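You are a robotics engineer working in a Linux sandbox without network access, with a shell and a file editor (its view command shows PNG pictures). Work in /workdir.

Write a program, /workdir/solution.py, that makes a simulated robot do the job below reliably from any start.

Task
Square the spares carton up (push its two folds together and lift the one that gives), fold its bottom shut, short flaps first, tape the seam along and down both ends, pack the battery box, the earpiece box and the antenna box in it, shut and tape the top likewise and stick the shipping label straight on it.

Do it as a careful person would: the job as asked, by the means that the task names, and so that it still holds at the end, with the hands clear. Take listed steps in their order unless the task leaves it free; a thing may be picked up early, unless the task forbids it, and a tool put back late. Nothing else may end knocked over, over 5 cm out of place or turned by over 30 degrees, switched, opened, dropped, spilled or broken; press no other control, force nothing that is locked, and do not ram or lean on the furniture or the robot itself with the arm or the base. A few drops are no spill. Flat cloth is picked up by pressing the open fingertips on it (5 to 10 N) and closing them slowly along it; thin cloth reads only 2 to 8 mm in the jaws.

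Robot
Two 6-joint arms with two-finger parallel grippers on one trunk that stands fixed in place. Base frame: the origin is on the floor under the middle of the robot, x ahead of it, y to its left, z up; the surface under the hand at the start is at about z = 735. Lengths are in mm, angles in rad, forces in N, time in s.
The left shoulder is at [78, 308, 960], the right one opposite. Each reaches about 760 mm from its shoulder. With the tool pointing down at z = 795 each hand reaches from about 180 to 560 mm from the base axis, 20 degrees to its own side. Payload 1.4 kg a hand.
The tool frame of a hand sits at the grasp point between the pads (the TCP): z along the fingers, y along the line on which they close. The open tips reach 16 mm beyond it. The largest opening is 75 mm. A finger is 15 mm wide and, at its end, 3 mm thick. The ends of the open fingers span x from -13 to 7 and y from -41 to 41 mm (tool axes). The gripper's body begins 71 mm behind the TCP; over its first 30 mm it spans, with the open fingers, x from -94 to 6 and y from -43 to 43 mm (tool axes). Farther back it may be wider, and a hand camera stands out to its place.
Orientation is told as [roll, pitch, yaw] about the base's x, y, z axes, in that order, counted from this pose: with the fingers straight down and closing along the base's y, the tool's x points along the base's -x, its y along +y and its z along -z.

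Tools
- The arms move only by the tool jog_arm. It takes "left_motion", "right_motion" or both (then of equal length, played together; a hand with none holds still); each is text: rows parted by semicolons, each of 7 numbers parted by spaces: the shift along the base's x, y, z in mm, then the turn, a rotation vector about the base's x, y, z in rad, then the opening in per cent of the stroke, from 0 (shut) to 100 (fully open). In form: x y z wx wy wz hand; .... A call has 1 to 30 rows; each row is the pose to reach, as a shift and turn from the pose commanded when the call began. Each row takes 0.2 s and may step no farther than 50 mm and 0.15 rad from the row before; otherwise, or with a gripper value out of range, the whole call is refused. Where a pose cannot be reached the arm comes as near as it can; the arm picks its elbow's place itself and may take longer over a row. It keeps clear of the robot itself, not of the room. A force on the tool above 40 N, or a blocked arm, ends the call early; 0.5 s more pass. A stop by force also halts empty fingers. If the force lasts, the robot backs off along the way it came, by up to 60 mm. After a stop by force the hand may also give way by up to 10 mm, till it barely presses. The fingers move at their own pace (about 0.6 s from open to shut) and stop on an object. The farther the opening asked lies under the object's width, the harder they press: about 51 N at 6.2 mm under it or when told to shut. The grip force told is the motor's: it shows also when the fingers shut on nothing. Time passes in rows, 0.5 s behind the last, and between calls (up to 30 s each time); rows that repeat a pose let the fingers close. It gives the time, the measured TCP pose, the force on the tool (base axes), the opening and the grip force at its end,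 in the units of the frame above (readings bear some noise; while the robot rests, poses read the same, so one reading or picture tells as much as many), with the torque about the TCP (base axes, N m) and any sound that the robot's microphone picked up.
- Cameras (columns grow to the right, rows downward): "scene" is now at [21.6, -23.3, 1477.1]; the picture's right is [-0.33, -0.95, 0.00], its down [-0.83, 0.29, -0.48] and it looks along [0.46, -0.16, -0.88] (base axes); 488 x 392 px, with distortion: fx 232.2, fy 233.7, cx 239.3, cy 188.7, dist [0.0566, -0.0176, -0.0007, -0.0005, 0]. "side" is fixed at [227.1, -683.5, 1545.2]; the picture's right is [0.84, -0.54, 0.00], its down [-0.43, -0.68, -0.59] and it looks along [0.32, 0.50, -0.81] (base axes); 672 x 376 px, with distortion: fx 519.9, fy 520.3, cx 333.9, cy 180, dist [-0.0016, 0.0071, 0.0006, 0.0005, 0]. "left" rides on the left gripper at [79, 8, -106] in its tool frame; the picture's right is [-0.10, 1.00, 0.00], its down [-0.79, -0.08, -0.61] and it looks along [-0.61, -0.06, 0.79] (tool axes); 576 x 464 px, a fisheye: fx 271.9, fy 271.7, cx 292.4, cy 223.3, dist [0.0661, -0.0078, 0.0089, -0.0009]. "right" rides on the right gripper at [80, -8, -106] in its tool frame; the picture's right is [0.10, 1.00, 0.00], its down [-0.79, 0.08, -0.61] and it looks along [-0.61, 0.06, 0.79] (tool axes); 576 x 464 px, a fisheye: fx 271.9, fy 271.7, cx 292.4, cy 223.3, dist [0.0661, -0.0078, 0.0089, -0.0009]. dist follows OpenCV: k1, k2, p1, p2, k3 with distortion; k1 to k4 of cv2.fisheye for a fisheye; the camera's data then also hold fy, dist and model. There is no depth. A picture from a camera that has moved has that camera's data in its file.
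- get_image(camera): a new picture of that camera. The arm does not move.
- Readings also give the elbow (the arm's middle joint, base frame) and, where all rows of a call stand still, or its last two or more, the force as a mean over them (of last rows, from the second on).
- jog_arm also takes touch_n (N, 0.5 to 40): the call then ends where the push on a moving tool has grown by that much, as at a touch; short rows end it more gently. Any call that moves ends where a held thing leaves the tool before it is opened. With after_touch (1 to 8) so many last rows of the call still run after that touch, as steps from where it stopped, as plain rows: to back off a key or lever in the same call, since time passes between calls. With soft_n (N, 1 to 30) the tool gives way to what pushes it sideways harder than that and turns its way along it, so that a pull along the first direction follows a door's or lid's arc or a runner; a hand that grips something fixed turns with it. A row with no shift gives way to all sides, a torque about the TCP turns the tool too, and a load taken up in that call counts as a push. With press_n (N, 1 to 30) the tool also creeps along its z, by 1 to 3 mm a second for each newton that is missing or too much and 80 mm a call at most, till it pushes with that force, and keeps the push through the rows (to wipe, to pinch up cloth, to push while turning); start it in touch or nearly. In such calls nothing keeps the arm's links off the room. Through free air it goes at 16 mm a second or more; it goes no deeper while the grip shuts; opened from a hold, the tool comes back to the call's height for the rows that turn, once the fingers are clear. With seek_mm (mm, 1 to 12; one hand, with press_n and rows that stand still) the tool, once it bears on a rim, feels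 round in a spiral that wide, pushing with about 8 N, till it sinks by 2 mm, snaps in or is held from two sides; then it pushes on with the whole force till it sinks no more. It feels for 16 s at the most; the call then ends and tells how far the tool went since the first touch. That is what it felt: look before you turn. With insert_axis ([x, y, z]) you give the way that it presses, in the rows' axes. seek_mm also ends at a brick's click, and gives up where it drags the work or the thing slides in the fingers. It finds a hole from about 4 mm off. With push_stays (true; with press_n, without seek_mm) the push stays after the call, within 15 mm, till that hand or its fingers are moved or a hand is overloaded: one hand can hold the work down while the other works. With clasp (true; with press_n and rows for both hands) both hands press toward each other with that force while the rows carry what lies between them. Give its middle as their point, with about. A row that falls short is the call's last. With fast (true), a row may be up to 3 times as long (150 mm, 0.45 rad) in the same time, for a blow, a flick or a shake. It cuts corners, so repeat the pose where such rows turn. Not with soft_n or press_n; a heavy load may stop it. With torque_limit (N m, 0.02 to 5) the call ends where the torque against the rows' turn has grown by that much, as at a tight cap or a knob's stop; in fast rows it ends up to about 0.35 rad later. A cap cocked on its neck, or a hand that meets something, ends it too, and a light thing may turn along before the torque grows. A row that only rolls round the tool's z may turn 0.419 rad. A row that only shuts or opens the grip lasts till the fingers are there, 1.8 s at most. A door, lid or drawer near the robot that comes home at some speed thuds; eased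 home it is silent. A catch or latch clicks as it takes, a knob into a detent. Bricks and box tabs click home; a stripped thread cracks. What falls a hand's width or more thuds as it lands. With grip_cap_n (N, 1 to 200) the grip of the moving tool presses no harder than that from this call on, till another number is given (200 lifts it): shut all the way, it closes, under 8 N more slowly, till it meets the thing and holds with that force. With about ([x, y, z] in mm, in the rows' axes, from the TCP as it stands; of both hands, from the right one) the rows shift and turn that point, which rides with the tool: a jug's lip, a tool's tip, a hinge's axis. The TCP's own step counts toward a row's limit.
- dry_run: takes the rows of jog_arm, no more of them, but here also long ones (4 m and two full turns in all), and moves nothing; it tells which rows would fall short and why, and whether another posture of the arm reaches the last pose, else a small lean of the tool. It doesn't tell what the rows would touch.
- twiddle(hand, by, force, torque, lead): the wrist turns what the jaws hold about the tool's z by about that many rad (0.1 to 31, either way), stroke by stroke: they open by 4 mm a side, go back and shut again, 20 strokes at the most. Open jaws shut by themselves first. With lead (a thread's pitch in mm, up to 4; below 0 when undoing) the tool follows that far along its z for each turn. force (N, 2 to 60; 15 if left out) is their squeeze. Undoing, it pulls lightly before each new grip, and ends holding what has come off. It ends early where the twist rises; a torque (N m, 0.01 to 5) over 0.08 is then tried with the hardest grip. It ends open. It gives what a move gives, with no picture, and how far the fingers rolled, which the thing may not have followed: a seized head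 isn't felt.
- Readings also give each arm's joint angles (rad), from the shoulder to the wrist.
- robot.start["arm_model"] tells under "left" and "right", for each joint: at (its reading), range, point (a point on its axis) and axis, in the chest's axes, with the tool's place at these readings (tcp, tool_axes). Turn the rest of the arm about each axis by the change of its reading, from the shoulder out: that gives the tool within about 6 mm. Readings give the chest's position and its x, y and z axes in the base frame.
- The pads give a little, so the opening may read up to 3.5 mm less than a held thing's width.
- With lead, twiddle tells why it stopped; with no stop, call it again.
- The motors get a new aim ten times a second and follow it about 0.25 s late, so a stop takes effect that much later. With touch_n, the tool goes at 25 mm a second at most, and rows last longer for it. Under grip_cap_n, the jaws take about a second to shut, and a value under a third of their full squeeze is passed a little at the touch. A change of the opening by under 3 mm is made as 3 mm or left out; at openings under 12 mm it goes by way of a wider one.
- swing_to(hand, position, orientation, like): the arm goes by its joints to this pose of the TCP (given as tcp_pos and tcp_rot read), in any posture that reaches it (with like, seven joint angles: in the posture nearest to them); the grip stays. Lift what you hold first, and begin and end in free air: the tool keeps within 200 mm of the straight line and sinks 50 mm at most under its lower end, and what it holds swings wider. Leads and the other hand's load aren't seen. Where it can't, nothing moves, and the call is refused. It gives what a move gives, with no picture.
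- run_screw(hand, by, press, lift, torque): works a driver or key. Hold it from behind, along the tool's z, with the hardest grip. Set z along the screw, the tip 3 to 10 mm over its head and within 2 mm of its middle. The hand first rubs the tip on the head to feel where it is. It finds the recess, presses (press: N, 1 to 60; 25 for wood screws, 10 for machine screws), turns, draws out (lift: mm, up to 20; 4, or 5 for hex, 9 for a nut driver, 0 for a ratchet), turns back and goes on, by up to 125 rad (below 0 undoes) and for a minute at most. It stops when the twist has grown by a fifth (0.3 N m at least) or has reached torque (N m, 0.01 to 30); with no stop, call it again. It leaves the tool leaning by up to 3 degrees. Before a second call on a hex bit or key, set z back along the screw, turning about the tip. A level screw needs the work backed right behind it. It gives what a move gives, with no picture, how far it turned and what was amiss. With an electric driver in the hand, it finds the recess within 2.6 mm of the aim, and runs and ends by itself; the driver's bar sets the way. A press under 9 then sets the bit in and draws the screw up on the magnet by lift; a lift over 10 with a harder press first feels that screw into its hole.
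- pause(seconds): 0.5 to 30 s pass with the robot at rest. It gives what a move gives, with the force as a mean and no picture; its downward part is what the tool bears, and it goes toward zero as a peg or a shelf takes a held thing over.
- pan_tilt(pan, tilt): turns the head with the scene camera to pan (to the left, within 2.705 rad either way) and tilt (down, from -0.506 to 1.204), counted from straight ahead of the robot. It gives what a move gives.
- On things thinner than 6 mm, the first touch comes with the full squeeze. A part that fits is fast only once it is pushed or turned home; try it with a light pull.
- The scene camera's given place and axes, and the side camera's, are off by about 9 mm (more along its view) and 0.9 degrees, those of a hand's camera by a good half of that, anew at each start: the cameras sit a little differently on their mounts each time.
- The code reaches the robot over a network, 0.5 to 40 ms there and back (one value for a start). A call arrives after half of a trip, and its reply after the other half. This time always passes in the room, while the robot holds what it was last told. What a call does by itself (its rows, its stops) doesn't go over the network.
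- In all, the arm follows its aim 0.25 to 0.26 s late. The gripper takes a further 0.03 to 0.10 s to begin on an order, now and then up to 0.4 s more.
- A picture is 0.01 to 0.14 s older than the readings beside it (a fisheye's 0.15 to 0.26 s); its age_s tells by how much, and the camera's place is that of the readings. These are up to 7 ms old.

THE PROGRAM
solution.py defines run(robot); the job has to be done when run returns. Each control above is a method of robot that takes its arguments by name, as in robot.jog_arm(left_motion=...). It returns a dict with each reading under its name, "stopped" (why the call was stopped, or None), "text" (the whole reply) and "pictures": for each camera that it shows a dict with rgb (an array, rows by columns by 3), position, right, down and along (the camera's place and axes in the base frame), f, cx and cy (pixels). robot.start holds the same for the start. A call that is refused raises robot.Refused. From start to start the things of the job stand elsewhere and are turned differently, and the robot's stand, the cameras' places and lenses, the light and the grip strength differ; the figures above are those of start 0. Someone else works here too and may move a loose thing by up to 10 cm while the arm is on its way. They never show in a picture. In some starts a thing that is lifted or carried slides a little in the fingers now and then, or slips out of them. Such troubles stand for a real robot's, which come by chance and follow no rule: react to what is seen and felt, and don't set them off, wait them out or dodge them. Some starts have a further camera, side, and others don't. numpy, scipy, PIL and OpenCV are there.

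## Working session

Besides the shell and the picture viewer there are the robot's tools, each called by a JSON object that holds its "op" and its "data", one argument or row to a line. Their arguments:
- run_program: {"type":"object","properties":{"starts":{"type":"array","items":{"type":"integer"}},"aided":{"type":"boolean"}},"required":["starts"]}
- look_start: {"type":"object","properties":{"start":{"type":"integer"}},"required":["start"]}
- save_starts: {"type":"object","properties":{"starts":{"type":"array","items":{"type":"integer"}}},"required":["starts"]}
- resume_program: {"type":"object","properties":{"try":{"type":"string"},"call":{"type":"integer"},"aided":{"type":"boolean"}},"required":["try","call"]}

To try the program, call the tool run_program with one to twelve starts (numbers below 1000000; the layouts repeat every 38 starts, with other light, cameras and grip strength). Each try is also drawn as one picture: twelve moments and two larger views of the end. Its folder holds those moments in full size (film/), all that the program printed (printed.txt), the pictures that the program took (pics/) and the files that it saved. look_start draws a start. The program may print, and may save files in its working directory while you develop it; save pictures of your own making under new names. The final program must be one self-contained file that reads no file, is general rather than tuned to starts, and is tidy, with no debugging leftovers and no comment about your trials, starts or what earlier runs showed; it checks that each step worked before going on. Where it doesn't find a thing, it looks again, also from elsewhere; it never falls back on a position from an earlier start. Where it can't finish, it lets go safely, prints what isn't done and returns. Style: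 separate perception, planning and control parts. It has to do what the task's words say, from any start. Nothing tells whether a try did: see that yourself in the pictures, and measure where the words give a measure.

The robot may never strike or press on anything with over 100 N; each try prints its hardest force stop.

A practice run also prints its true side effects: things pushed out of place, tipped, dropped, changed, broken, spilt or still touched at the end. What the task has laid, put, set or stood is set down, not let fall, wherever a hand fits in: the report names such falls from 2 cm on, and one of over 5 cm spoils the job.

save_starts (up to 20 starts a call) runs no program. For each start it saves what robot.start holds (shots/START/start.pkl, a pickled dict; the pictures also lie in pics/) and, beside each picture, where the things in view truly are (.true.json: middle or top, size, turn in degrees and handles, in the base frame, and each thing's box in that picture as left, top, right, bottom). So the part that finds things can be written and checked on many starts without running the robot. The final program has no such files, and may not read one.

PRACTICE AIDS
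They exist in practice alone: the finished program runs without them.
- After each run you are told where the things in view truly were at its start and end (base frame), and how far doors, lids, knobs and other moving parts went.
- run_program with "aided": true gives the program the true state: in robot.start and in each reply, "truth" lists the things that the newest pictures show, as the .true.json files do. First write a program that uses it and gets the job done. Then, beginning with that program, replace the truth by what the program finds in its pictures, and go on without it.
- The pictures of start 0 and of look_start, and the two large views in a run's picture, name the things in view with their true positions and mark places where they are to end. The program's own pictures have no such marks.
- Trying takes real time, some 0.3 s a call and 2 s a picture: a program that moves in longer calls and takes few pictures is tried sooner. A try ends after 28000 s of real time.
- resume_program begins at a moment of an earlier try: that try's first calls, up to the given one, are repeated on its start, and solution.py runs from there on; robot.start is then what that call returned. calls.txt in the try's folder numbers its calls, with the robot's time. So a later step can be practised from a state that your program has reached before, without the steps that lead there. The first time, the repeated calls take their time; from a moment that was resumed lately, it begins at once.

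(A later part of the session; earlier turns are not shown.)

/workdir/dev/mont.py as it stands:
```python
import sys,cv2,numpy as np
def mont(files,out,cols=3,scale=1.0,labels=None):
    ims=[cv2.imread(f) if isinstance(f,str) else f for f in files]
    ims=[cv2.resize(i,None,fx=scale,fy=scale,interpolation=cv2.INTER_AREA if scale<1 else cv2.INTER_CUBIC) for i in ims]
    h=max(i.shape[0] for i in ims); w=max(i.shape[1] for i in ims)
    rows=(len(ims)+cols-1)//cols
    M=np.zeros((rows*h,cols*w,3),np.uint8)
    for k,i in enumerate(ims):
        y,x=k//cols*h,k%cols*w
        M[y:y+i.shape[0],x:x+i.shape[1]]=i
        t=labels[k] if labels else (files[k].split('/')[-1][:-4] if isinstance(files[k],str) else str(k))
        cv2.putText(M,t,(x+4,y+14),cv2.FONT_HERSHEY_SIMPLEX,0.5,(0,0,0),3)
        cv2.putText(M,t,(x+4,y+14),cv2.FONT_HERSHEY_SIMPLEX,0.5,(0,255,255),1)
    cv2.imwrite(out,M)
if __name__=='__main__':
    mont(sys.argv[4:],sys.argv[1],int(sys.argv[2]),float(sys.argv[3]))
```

```bash
cd /workdir; cat solution.py; wc -l dev/*.py; cat dev/show.sh
```

```text
import sys
sys.path.insert(0,'/workdir/dev')
from job import *
def run(robot):
    robot=Spy(robot); B=Body(robot); restore(B,'035',60); watch(B)
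    S=see(robot,B)
    B.travel('left',Aim(vec(330,200,1020),att(30,-20,0),0))
    way=[(-30,120),(-30,62),(0,60),(30,50),(52,28),(63,0),(58,-25),(45,-45)]
    W=fold_plan(B,'right',S,'s+',way,(0,0,0,.2,.5,.8,1,1),B.around('right',['carton'])+[f(k) for k in('l-','l+','s-') for f in(S.flap,S.wall)],lean=lambda k:(k[:,1]-0.6)*2)
    B.travel('right',W[0]); walk(robot,B,'right',W[1:],way[1:])
    robot.pause(seconds=15)
    B.go(right=W[-2:3:-1]+[Aim(W[4].p+90*EZ,W[2].R)],step=20)
    A={'s+':80}; S=see(robot,B,A); say(robot,'free')
    pinch(B,'right',pinch_plan(B,'right',S,'l-',(0,),B.around('right',['carton'])+[S.flap(k) for k in('s-','l+')],alongs=(30,50,70)))
    B.go(right=Aim(push=-2*EZ))
    S=see(robot,B,A); say(robot,'pinched')
    way=[(-30,120),(-22,62),(22,62),(50,38),(63,0),(58,-25),(45,-45)]
    W=fold_plan(B,'left',S,'s-',way,(0,0,0,.4,.8,1,1),B.around('left',['carton'])+[f(k) for k in('l-','l+') for f in(S.flap,S.wall)],lean=lambda k:(k[:,-1]+0.65)*3)
    B.travel('left',W[0]); walk(robot,B,'left',W[1:],way[1:])
    robot.pause(seconds=15); B.look('side')
    B.go(left=W[-2:2:-1]+[Aim(W[3].p+90*EZ,W[2].R)],step=20)
    A={'s+':80,'s-':80}; S=see(robot,B,A); say(robot,'free')
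    way=[(-30,120),(-22,62),(0,62),(15,62),(30,58),(50,38),(63,2)]
    W=fold_plan(B,'left',S,'l+',way,(0,0,0,0,.2,.5,1),B.around('left',['carton'])+[S.flap('l-')],alongs=(0,20,40))
    B.travel('left',W[0]); walk(robot,B,'left',W[1:],way[1:])
    B.look('side')
   57 dev/cam.py
    7 dev/crop.py
  136 dev/ctl.py
   58 dev/dbg.py
   43 dev/fake.py
   18 dev/grip.py
   14 dev/gunx.py
  136 dev/job.py
   18 dev/k0.py
   74 dev/kin.py
   16 dev/mont.py
  168 dev/plan.py
   25 dev/s1.py
   10 dev/s2.py
   20 dev/s3.py
   27 dev/s4.py
   36 dev/s5.py
   37 dev/s6.py
   23 dev/s7.py
   12 dev/s8.py
    9 dev/s9.py
   14 dev/stiff.py
   31 dev/vik.py
   26 dev/vu.py
 1015 total
#!/bin/bash
# show.sh [npics cols scale] : log of the last try + montage of its last pictures
d=$(ls -d runs/* | sort | tail -1)
grep -v " pic " $d/log.txt | cut -c1-${W:-170} | sed 's/ top [-0-9?].*//; s/v \[[^]]*\]//' | paste -sd' ' | sed 's/ #/\n#/g; s/  */ /g' | tail -${N:-50}
[ -n "$1" ] && python3 dev/mont.py v/a.png $2 $3 $(ls $d/pics/*${C}.png | tail -$1)
```

```bash
cd /workdir; cat dev/job.py
```

```text
from dbg import *
from ctl import *
TABLE=735.0
def tip(p,R,**k): return Aim(p-16*R[:,2],R,**k)
def tip_of(B,h):
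    p,R=B.pose(h); return p+16*R[:,2]
def truth_carton(robot):
    """centre and axes (u,v,w) from the live truth"""
    T={t['name']:t for t in robot.last.get('truth') or []}
    g=lambda k:vec(*T['spares carton'+k]['centre']) if 'spares carton'+k in T else None
    W=[T[k] for k in T if k.endswith('wall')]
    if not W: return None
    v=-unit(T['spares carton left wall']['axis'] if 'spares carton left wall' in T else W[0]['axis'])
    t=np.radians(W[0]['now'] if 'back' not in W[0]['name'] else 180-W[0]['now']); d=86.75*vec(np.cos(t),np.sin(t))
    P=[(g(k),q) for k,q in(('',-d),(' back wall',d),(' left wall',(-121.75,0)),(' right wall',(121.75,0))) if g(k) is not None]
    if len(P)<2: return None
    X=np.array([p for p,_ in P]); Q=np.array([(q[0],0,q[1]) for _,q in P])
    R=Rot.align_vectors(np.r_[X-X.mean(0),[200*v]],np.r_[Q-Q.mean(0),[200*EY]])[0].as_matrix()
    return X.mean(0)-R@Q.mean(0),R
def say(robot,tag):
    k=truth_carton(robot); T=robot.truth; g=lambda k:T.get('spares carton '+k,{}).get('now','?')
    s='?' if k is None else 'o %s yaw %.0f tip %.0f roll %.0f'%(k[0].round().astype(int),np.degrees(np.arctan2(k[1][1,0],k[1][0,0])),np.degrees(np.arctan2(-k[1][2,1],k[1][2,2])),np.degrees(k[1][2,0]))
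    log('   ',tag,s,'w',g('left wall'),'bot',*[g(k+' bottom flap') for k in('left','right','front','back')],'top',*[g(k+' top flap') for k in('left','right','front','back')])
def clasp_tool(n,m,beta,roll):
    z=np.cos(np.radians(beta))*n+np.sin(np.radians(beta))*m
    return z
d=np.radians
def truth_room(B,robot):
    for t in robot.truth.values():
        if 'carton' not in t['name'] and 'size' in t and 'centre' in t:
            B.room[t['name']]=[Block(t['centre'],rz(d(t.get('yaw',0))),vec(*t['size'])/2)]
    k=truth_carton(robot)
    if k is not None: B.room['carton']=[Block(k[0],k[1],(124,133,89))]
def tell(R):
    z=R[:,2]; t=np.degrees(np.arccos(-z[2])); h=np.degrees(np.arctan2(z[1],z[0]))
    Q=(rz(d(h))@ry(-d(t))@DOWN).T@R
    return '(t%.0f h%.0f r%.0f)'%(t,h,np.degrees(np.arctan2(Q[1,0],Q[0,0])))
class Stand:
    """a standing carton: middle of its rim, yaw"""
    def __init__(s,x,y,rim,yaw):
        s.o=vec(x,y,rim); s.R=rz(yaw); s.a,s.b=s.R[:,0],s.R[:,1]
        s.sides={'s-':(-s.a,121.75,87),'s+':(s.a,121.75,87),'l-':(-s.b,86.75,122),'l+':(s.b,86.75,122)}
    def at(s,side,inward,up,along=0):
        n,h,_=s.sides[side]; return s.o+n*(h-inward)+up*EZ+along*np.cross(EZ,n)
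    def wall(s,side):
        n,h,w=s.sides[side]; H=(s.o[2]-TABLE)/2
        return Block(s.o+n*h-H*EZ,np.column_stack([n,np.cross(EZ,n),EZ]),(2,w,H))
    def flap(s,side,angle=0):
        n,h,w=s.sides[side]; t=np.cross(EZ,n); Q=rot(t,-d(angle))@np.column_stack([n,t,EZ])
        return Block(s.o+n*h+Q[:,2]*43,Q,(2,w,43))
    def walls(s): return [s.wall(k) for k in s.sides]
def truth_stand(robot):
    c,R=truth_carton(robot); yaw=np.arctan2(R[1,0],R[0,0])
    if np.cos(yaw+0.6)<0: yaw+=np.pi
    return Stand(c[0],c[1],c[2]+49,yaw)
def att(t,h,r): return rz(d(h))@ry(-d(t))@DOWN@rz(d(r))
def pinch_plan(B,hand,S,side,angles,obstacles,alongs=(-45,-20,0,20,45)):
    n,h,w=S.sides[side]; t=np.cross(EZ,n); P=[];Rs=[];par=[]
    for s in alongs:
        for lean in range(-60,61,10):
            for roll in(1,-1):
                z=-np.cos(d(lean))*EZ+np.sin(d(lean))*t; R0=frame(z,roll*np.cross(n,z))
                Q=[rot(t,-d(f)) for f in angles]
                p=[S.at(side,0,0,s)+q@EZ*68 for q in Q]; R=[q@R0 for q in Q]
                P.append([p[0]+45*Q[0][:,2]]+p); Rs.append([R[0]]+R); par.append((s,lean,roll))
    P,Rs=np.array(P),np.array(Rs)
    sc=np.min([ease(hand,P[:,:2],Rs[:,:2],tool_balls(45),obstacles),ease(hand,P[:,1:],Rs[:,1:],tool_balls(4),obstacles),
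               ease(hand,P[:,1:2],Rs[:,1:2],HAND_BALLS,[S.flap(side,angles[0])])+0.3],0)
    i=sc.argmax(); log('pinch',hand,side,par[i],'%.2f'%sc[i],tell(Rs[i,1]))
    return [Aim(p,R) for p,R in zip(P[i],Rs[i])]
def pinch(B,hand,way,press=3):
    B.travel(hand,Aim(way[0].p,way[0].R,60))
    B.go(**{hand:way[1]},step=15)
    B.go(**{hand:[Aim(grip=g) for g in(30,10,0,0,0)]})
    if way[2:]: B.go(**{hand:[Aim(a.p,a.R,push=-press*EZ) for a in way[2:]]},turn=0.06)
def unpinch(B,hand):
    B.go(**{hand:[Aim(grip=g,push=NONE) for g in(15,30,45,60)]})
    B.go(**{hand:Aim(B.aim[hand].p-45*B.aim[hand].R[:,2]+15*EZ)},step=15)
def push_flap(robot,B,hand,side,way,others,S=None,verbose=True):
    if S is None: B.look('scene'); S=truth_stand(robot)
    T=np.array([S.at(side,*w) for w in way])
    R,sc=best_attitude(hand,T,tool_balls(0),B.around(hand,['carton'])+others); log('push',hand,side,tell(R),'%.2f'%sc)
    B.travel(hand,tip(T[0],R,grip=0))
    for w,t in zip(way[1:],T[1:]):
        B.go(**{hand:tip(t,R)},step=12)
        if verbose: B.look('scene'); say(robot,w); log(B.force(hand))
    return R
TIPPING=((0,-20,0,0,0),(10,-12,.1,0,.5),(25,-8,.35,2,.5),(40,-6,.6,5,.7),(55,-5,.85,8,1),(65,-4,1,8,1),(65,-3,1,0,0),(73,-2,1,0,0),(81,-1,1,0,-.3),(89,-1,1,0,-.5))
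def tipping_plan(B,c,yaw0,goal,yaw1,far=133,hands=HANDS):
    """c: middle of the lying carton's walls; far: from there to its far end"""
    p0=vec(c[0],c[1],TABLE)+rz(yaw0)@EY*far; p1=vec(goal[0],goal[1],TABLE)-rz(yaw1)@EY*89
    par=[(s,t,roll) for s in(-60,-40,-20,0,20,40) for t in range(-60,61,10) for roll in(1,-1)]
    P=[];Rs=[]
    for s,t,roll in par:
        z=np.cos(d(t))*EY-np.sin(d(t))*EX; R0=frame(z,roll*np.cross(EZ,z))
        def pose(a,f,k,dz,ft):
            C=rz(yaw0+(yaw1-yaw0)*k)@rx(-d(a))
            return p0+(p1-p0)*k+dz*EZ+C@(vec(s,-48-far,176)+rx(d(f))@vec(0,-66,0)),C@rx(d(ft))@R0
        p,R=pose(0,0,0,0,-20); out=[(p-rz(yaw0)@vec(0,50,0)+8*EZ,R),(p,R)]+[pose(a,f,k,dz,f) for a,f,k,dz,_ in TIPPING]
        out.append((out[-1][0]+55*EZ,out[-1][1]))
        P.append([o[0] for o in out]); Rs.append([o[1] for o in out])
    P,Rs=np.array(P),np.array(Rs); body=[Block(c,rz(yaw0),(124,133,89))]
    best=(-9,)
    for hand in hands:
        sc=np.minimum(ease(hand,P,Rs,tool_balls(10),[b for k,v in B.room.items() if k!='carton' for b in v]),ease(hand,P[:,1:2],Rs[:,1:2],HAND_BALLS,body)+0.3)
        i=sc.argmax(); log('tipping',hand,par[i],'%.2f'%sc[i])
        if sc[i]>best[0]: best=sc[i],hand,P[i],Rs[i]
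    return best[1:]
def tip_up(robot,B,hand,P,R):
    go=lambda w,**k:B.go(**{hand:w},**k)
    B.travel(hand,Aim(P[0],R[0],70)); go(Aim(P[1]),step=15)
    go([Aim(grip=25)]*3+[Aim(P[1]+(P[2]-P[1])*k,R[2],g) for k,g in((.25,18),(.5,12),(.75,6),(1,0),(1,0),(1,0))])
    B.look('scene'); say(robot,'pinched')
    for i in range(3,len(P)-1):
        go(Aim(P[i],R[i],push=TIPPING[i-2][4]*EZ),step=12,turn=0.05)
        B.look('scene'); say(robot,TIPPING[i-2][0])
    go([Aim(grip=g,push=NONE) for g in(8,16,24,32,40)]); go(Aim(P[-1]),step=15)
    B.look('scene'); say(robot,'stood')
def fold_plan(B,hand,S,side,way,share,obstacles,alongs=(0,),tilts0=(20,35,50,60,70),tilts1=(10,20,30,40,50,60),lean=None):
    """way: (inward, up); the tilt goes from a first to a last value as share tells"""
    n=S.sides[side][0]
    g=np.array([(a,t0,t1,h,r) for a in alongs for t0 in tilts0 for t1 in tilts1 if t1<=t0 for h in range(-120,121,15) for r in(-90,-60,-30,0,30,60,90)],float)
    tilt=d(g[:,1:2]+(g[:,2:3]-g[:,1:2])*np.array(share))
    R=turns(2,d(g[:,3:4]))@turns(1,-tilt)@DOWN@turns(2,d(g[:,4:5]))
    T=np.array([S.at(side,*w) for w in way])+g[:,0,None,None]*np.cross(EZ,n)
    P=T-16*R[...,2]
    sc=ease(hand,P,R,tool_balls(0),obstacles)
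    if lean is not None: sc=np.minimum(sc,lean(R[...,2]@n/-R[...,2,2]))
    i=sc.argmax(); log('fold',hand,side,g[i],'%.2f'%sc[i])
    return [Aim(p,r,0,NONE) for p,r in zip(P[i],R[i])]
def walk(robot,B,hand,way,tags,every=1):
    for i,(a,t) in enumerate(zip(way,tags)):
        B.go(**{hand:a},step=12,turn=0.08)
        if i%every==every-1 or i==len(way)-1: B.look('scene'); say(robot,t); log(B.force(hand))
def see(robot,B,angles={}):
    B.look('scene'); S=truth_stand(robot); B.room['carton']=S.walls()+[S.flap(k,angles.get(k,0)) for k in S.sides]; return S
```

```bash
cd /workdir; cat dev/ctl.py dev/dbg.py
```

```text
import numpy as np
from kin import *
from cam import View
from plan import *

HANDS = ('left', 'right')
STIFFNESS = vec(80, 80, 80, 10, 10, 10) * 1000.0     # N mm / rad
NONE = np.zeros(3)

class Aim:
    """Where a hand is to be (p, R), its opening, and the force it is to exert there."""
    def __init__(self, p=None, R=None, grip=None, push=None):
        self.p, self.R, self.grip, self.push = p, R, grip, push
    def after(self, last):
        return Aim(*(getattr(last, k) if getattr(self, k) is None else getattr(self, k) for k in ('p', 'R', 'grip', 'push')))

class Body:
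    def __init__(self, robot):
        self.robot = robot
        self.state = robot.start
        self.cmd = {h: self.pose(h) for h in HANDS}
        self.aim = {h: Aim(*self.pose(h), min(100.0, self.state[h + '_width'] / 0.749), NONE) for h in HANDS}
        self.load = {h: (0.0, NONE) for h in HANDS}       # weight in N and its middle in tool axes
        self.held = {h: None for h in HANDS}
        self.room = {'table': [Block((700, 0, 700), np.eye(3), (500, 1200, 35))]}
        self.trim = {h: np.zeros(6) for h in HANDS}
        self.point = {h: NONE for h in HANDS}             # where the push acts, in tool axes

    def pose(self, hand):
        return np.array(self.state[hand + '_tcp_pos'], float), from_rpy(self.state[hand + '_tcp_rot'])
    def width(self, hand): return self.state[hand + '_width']
    def joints(self, hand): return ik(hand, *self.pose(hand))[0]

    def wrench(self, hand):
        """What the hand exerts, from how far its joints are bent off their aim."""
        a = self.joints(hand)
        torque = STIFFNESS * (ik(hand, *self.cmd[hand])[0] - a)
        return np.linalg.solve(jacobian(hand, a).T, torque)

    def force(self, hand):
        a = self.joints(hand)
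        weight, middle = self.load[hand]
        J = jacobian(hand, a)
        torque = STIFFNESS * (ik(hand, *self.cmd[hand])[0] - a) - J.T @ np.r_[weight * EZ, np.cross(self.pose(hand)[1] @ middle, weight * EZ)]
        w = vec(1, 1, 1, 6, 6, 6)
        at = J[:3] + np.cross(J[3:].T, self.pose(hand)[1] @ self.point[hand]).T
        return np.linalg.lstsq(at.T * w[:, None], torque * w, rcond=None)[0]

    def look(self, camera):
        return View(self.robot.get_image(camera=camera)['pictures'][camera])

    def command(self, hand, aim):
        a, margin = ik(hand, aim.p, aim.R)
        if margin < -0.003:
            raise RuntimeError('%s out of reach %s %s %.2f' % (hand, aim.p, np.degrees(a), margin))
        weight, middle = self.load[hand]
        wrench = np.r_[aim.push + weight * EZ, np.cross(aim.R @ middle, weight * EZ) + np.cross(aim.R @ self.point[hand], aim.push)]
        a = a + jacobian(hand, a).T @ wrench / STIFFNESS + self.trim[hand]
        return fk(hand, np.clip(a, LIMIT_LO + vec(0, 0, 0.25, 0, 0, 0) + 0.01, LIMIT_HI - 0.01))

    def play(self, aims, **options):
        """aims: hand -> list of Aim, one for each 0.2 s; long steps are split."""
        n = max(len(r) for r in aims.values())
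        rows = {h: [] for h in aims}
        last = {h: self.cmd[h] for h in aims}
        for i in range(n):
            now = {h: r[min(i, len(r) - 1)] for h, r in aims.items()}
            goal = {h: self.command(h, now[h]) for h in aims}
            parts = 1 + int(max(max(np.linalg.norm(goal[h][0] - last[h][0]) / 48,
                                    np.linalg.norm(rotvec(goal[h][1] @ last[h][1].T)) / 0.145) for h in aims))
            for h in aims:
                rows[h] += [(*between(last[h], goal[h], k / parts), now[h]) for k in range(1, parts + 1)]
            last = goal
        for i in range(0, len(rows[h]), 30):
            args = {}
            for h, r in rows.items():
                p0, R0 = self.cmd[h]
                args[h + '_motion'] = '; '.join('%.2f %.2f %.2f %.4f %.4f %.4f %.1f' % (
                    *(p - p0), *rotvec(R @ R0.T), aim.grip) for p, R, aim in r[i:i + 30])
            self.state = self.robot.jog_arm(**args, **options)
            cut = self.state['stopped'] or any('out of reach' in k for k in self.state)
            for h, r in rows.items():
                p, R, aim = r[i:i + 30][-1]
                self.cmd[h] = self.pose(h) if cut else (p, R)
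                self.aim[h] = Aim(*self.pose(h), aim.grip, NONE) if cut else aim
            if cut:
                if not self.state['stopped']: raise RuntimeError('out of reach')
                return False
        return True

    def go(self, left=None, right=None, step=35.0, turn=0.13, ramp=4.0, **options):
        """Straight moves through lists of Aim; the two hands' lists run in step."""
        ways = {h: [w] if isinstance(w, Aim) else list(w) for h, w in zip(HANDS, (left, right)) if w is not None}
        last = {h: self.aim[h] for h in ways}
        rows = {h: [] for h in ways}
        for i in range(max(len(w) for w in ways.values())):
            goal = {h: w[min(i, len(w) - 1)].after(last[h]) for h, w in ways.items()}
            n = 1 + int(0.999 * max(max(np.linalg.norm(goal[h].p - last[h].p) / step,
                                        np.linalg.norm(rotvec(goal[h].R @ last[h].R.T)) / turn,
                                        np.linalg.norm(goal[h].push - last[h].push) / ramp) for h in ways))
            for h in ways:
                a, b = last[h], goal[h]
                rows[h] += [Aim(*between((a.p, a.R), (b.p, b.R), k / n), b.grip, a.push + (b.push - a.push) * k / n)
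                            for k in range(1, n + 1)]
            last = goal
        return self.play(rows, **options)

    def balls(self, hand, grip=None):
        return tool_balls(0.75 * (self.aim[hand].grip if grip is None else grip), self.held[hand])

    def around(self, hand, without=()):
        """All that this arm has to keep clear of."""
        other = HANDS[hand == 'left']
        things = [b for name, blocks in self.room.items() if name not in without for b in blocks]
        at, radii = arm_balls(other, self.joints(other), self.balls(other))
        return things + [Balls(at, radii + 15)]

    def travel(self, hand, goal, step=45.0, turn=0.14, margin=25.0):
        """Takes a hand through free air to an Aim, round what stands in the way."""
        last = self.aim[hand]
        goal = goal.after(last)
        self.command(hand, goal)
        way = route(hand, ik(hand, last.p, last.R)[0], ik(hand, goal.p, goal.R)[0],
                    self.balls(hand, max(last.grip, goal.grip)), self.around(hand), margin)
        if way is None:
            raise RuntimeError('no free way for the %s arm' % hand)
        fine = np.vstack([np.linspace(a, b, 60) for a, b in zip(way, way[1:])])
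        p, R = links(hand, fine)[4:]
        used = np.r_[0, np.cumsum(np.maximum(np.linalg.norm(np.diff(p, axis=0), axis=1) / step,
                                             np.linalg.norm(np.diff(R, axis=0), axis=(1, 2)) / 1.414 / turn))]
        marks = np.linspace(0, used[-1], int(used[-1]) + 2)[1:]
        joints = np.column_stack([np.interp(marks, used, f) for f in fine.T])
        return self.play({hand: [Aim(*fk(hand, a), goal.grip, NONE) for a in joints]})

    def jaws(self, left=None, right=None, **options):
        return self.go(*(None if g is None else Aim(grip=g) for g in (left, right)), **options)
import pickle,os,sys,json,time,traceback,numpy as np
np.set_printoptions(precision=1,suppress=True,linewidth=200)
_f=None
def log(*a):
    global _f
    if _f is None: _f=open('log.txt','a')
    print(*a,file=_f,flush=True)
class Spy:
    """dev wrapper: logs every call"""
    def __init__(s,robot):
        s._r=robot; s.start=robot.start; s.Refused=robot.Refused; s.n=0; s.truth={}; s.hist=open('hist.pkl','ab'); s.last=robot.start
        s._t(robot.start); s.t0=time.time()
    def _t(s,r):
        for t in r.get('truth') or []: s.truth[t['name']]=t
    def __getattr__(s,name):
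        f=getattr(s._r,name)
        def g(**kw):
            s.n+=1
            try: r=f(**kw)
            except s.Refused as e:
                log('#%d %s REFUSED %s'%(s.n,name,e)); raise
            s._t(r)
            if r.get('truth'): s.last=r
            pickle.dump((s.n,name,kw,{k:v for k,v in r.items() if k!='pictures'}),s.hist); s.hist.flush()
            if name!='get_image':
                hs=[h for h in('left','right') if h+'_motion' in kw or kw.get('hand')==h]
                o={k:v for k,v in kw.items() if 'motion' not in k}
                known=('stopped','text','t','truth','pictures','chest position','chest axes','head pan, tilt')
                ex={k:v for k,v in r.items() if k not in known and not any(k==h+x for h in('left','right') for x in('_tcp_pos','_tcp_rot','_wrist_force','_torque','_width','_grip_force','_joint angles','_elbow','_mean force'," joints allow a turn about the tool's z of"))}
                log('#%d t%.0f'%(s.n,r.get('t',0)),name if name!='jog_arm' else '',o or '',*['%s %s F%s w%.1f'%(h[0].upper(),np.array(r[h+'_tcp_pos']).round().astype(int),np.array(r[h+'_wrist_force']).round().astype(int),r[h+'_width']) for h in hs if h+'_tcp_pos' in r],'STOP '+str(r['stopped']) if r.get('stopped') else '',ex or '')
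            else: log('#%d pic %s'%(s.n,kw['camera']))
            return r
        return g
    def carton(s,tag=''):
        T=s.truth
        log(tag,'CARTON',{k.replace('spares carton','').replace(' flap','').strip():(t.get('now') if 'now' in t else (t.get('centre',t.get('top')),t.get('yaw'),t.get('tilt'))) for k,t in T.items() if 'carton' in k})
    def brief(s,tag=''):
        T=s.truth; g=lambda k:T.get('spares carton '+k,{}).get('now','?')
        c=T.get('spares carton',{})
        log('   ',tag,'carton',c.get('centre'),c.get('yaw'),c.get('tilt'),'wall',g('left wall'),g('right wall'),'bot LRFB',[g(k+' bottom flap') for k in('left','right','front','back')],'top',[g(k+' top flap') for k in('left','right','front','back')])
def keep(B,extra=None):
    """remember the controller state after this call, for resume"""
    pickle.dump((B.robot.n,np.array(B.state['left_tcp_pos']+B.state['right_tcp_pos']),B.state['t'],{k:v for k,v in B.__dict__.items() if k not in('robot','state')},B.robot.truth,extra),open('keep.pkl','ab'))
def restore(B,run,call):
    import glob
    f=open(glob.glob('/workdir/runs/'+run+'*')[0]+'/keep.pkl','rb'); got=None
    while True:
        try: k=pickle.load(f)
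        except EOFError: break
        if k[0]<=call: got=k
    B.__dict__.update(got[3]); B.robot.truth={**got[4],**B.robot.truth}; B.robot.n=call
    if 'left_tcp_pos' in B.state: log('restore err',np.abs(got[1]-np.array(B.state['left_tcp_pos']+B.state['right_tcp_pos'])).max())
    return got[5]
def watch(B):
    old=B.play
    def play(*a,**k):
        r=old(*a,**k); d=B.__dict__.pop('play'); keep(B); B.play=d; return r
    B.play=play
```

{"op": "resume_program", "data": {
  "try": "035_start14",
  "call": 60,
  "aided": true
}}

```text
start 14: the program ran to its end; ended at 182 s after 56 calls; force stops 0; side effects: ship carton back bottom is still touched; ship carton front bottom is still touched; picture: runs/036_start14/film.png
truly, at the start (base frame, mm): spares carton middle [450.0, -95.0, 737.0], turned -90.0 degrees; battery box middle [361.0, 78.0, 749.0], turned -26.0 degrees; spares carton inside top [405.0, -95.0, 823.0], turned -90.0 degrees; earpiece box middle [301.0, 179.0, 751.0], turned 46.0 degrees; antenna box middle [401.0, 253.0, 748.0], turned -83.0 degrees; shipping label middle [600.0, 150.0, 810.0], turned -90.0 degrees; spares carton front bottom flap middle [356.0, -95.0, 737.0], turned to 0.0 degrees (shut 90.0, open 0.0); spares carton left bottom flap middle [360.0, -60.0, 744.0], turned to 0.0 degrees (shut 90.0, open 0.0); spares carton back bottom flap middle [356.0, -265.0, 747.0], turned to 0.0 degrees (shut 90.0, open 0.0); spares carton left wall middle [450.0, -60.0, 744.0], turned to 2.0 degrees (shut 90.0, open 0.0); spares carton right bottom flap middle [360.0, -300.0, 740.0], turned to -0.0 degrees (shut 90.0, open 0.0); spares carton back wall middle [450.0, -265.0, 747.0], turned to 178.0 degrees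 (shut 90.0, open 0.0); spares carton right wall middle [450.0, -300.0, 740.0], turned to 2.0 degrees (shut 90.0, open 0.0); label feeder middle [626.0, 150.0, 772.0], turned -90.0 degrees; spares carton left top flap middle [540.0, -60.0, 744.0], turned to 0.0 degrees (shut 90.0, open 0.0); spares carton front top flap middle [544.0, -95.0, 737.0], turned to 0.0 degrees (shut 90.0, open 0.0)
truly, at the end (base frame, mm): spares carton middle [319.0, -160.0, 872.0], turned -32.0 degrees; battery box middle [359.0, 92.0, 749.0], turned -17.0 degrees; spares carton inside top [366.0, -87.0, 916.0], turned -32.0 degrees; earpiece box middle [301.0, 179.0, 751.0], turned 46.0 degrees; antenna box middle [401.0, 253.0, 748.0], turned -83.0 degrees; shipping label middle [600.0, 150.0, 810.0], turned -90.0 degrees; spares carton front bottom flap middle [322.0, -157.0, 965.0], turned to 5.1 degrees (shut 90.0, open 0.0); spares carton back bottom flap middle [493.0, -170.0, 965.0], turned to -5.2 degrees (shut 90.0, open 0.0); spares carton back wall middle [491.0, -174.0, 871.0], turned to 153.6 degrees (shut 90.0, open 0.0); spares carton left bottom flap middle [304.0, -99.0, 961.0], turned to -3.2 degrees (shut 90.0, open 0.0); spares carton right bottom flap middle [507.0, -227.0, 961.0], turned to 6.9 degrees (shut 90.0, open 0.0); spares carton left wall middle [304.0, -101.0, 872.0], turned to 26.4 degrees (shut 90.0, open 0.0); spares carton right wall middle [507.0, -233.0, 872.0], turned to 26.4 degrees (shut 90.0, open 0.0); spares carton back top flap middle [491.0, -173.0, 778.0], turned to -0.8 degrees (shut 90.0, open 0.0); spares carton front top flap middle [319.0, -160.0, 778.0], turned to 0.0 degrees (shut 90.0, open 0.0); spares carton left top flap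 middle [303.0, -102.0, 782.0], turned to 1.1 degrees (shut 90.0, open 0.0)
truly, parts that move: spares carton front bottom flap turns from 90 (shut) to 0 (open) degrees: 0 at the start, 0 to 5.1 on the way, 5.1 at the end; spares carton left bottom flap turns from 90 (shut) to 0 (open) degrees: 0 at the start, -3.2 to 1.3 on the way, -3.2 at the end; spares carton back bottom flap turns from 90 (shut) to 0 (open) degrees: 0 at the start, -9.2 to 3.3 on the way, -5.2 at the end; spares carton left wall turns from 90 (shut) to 0 (open) degrees: 2 at the start, 2 to 135 on the way, 26.4 at the end; spares carton right bottom flap turns from 90 (shut) to 0 (open) degrees: -0 at the start, -0.5 to 38.4 on the way, 6.9 at the end; spares carton back wall turns from 90 (shut) to 0 (open) degrees: 178 at the start, 45 to 178 on the way, 153.6 at the end; spares carton right wall turns from 90 (shut) to 0 (open) degrees: 2 at the start, 2 to 135 on the way, 26.4 at the end; spares carton left top flap turns from 90 (shut) to 0 (open) degrees: 0 at the start, 0 to 2.8 on the way, 1.1 at the end
```

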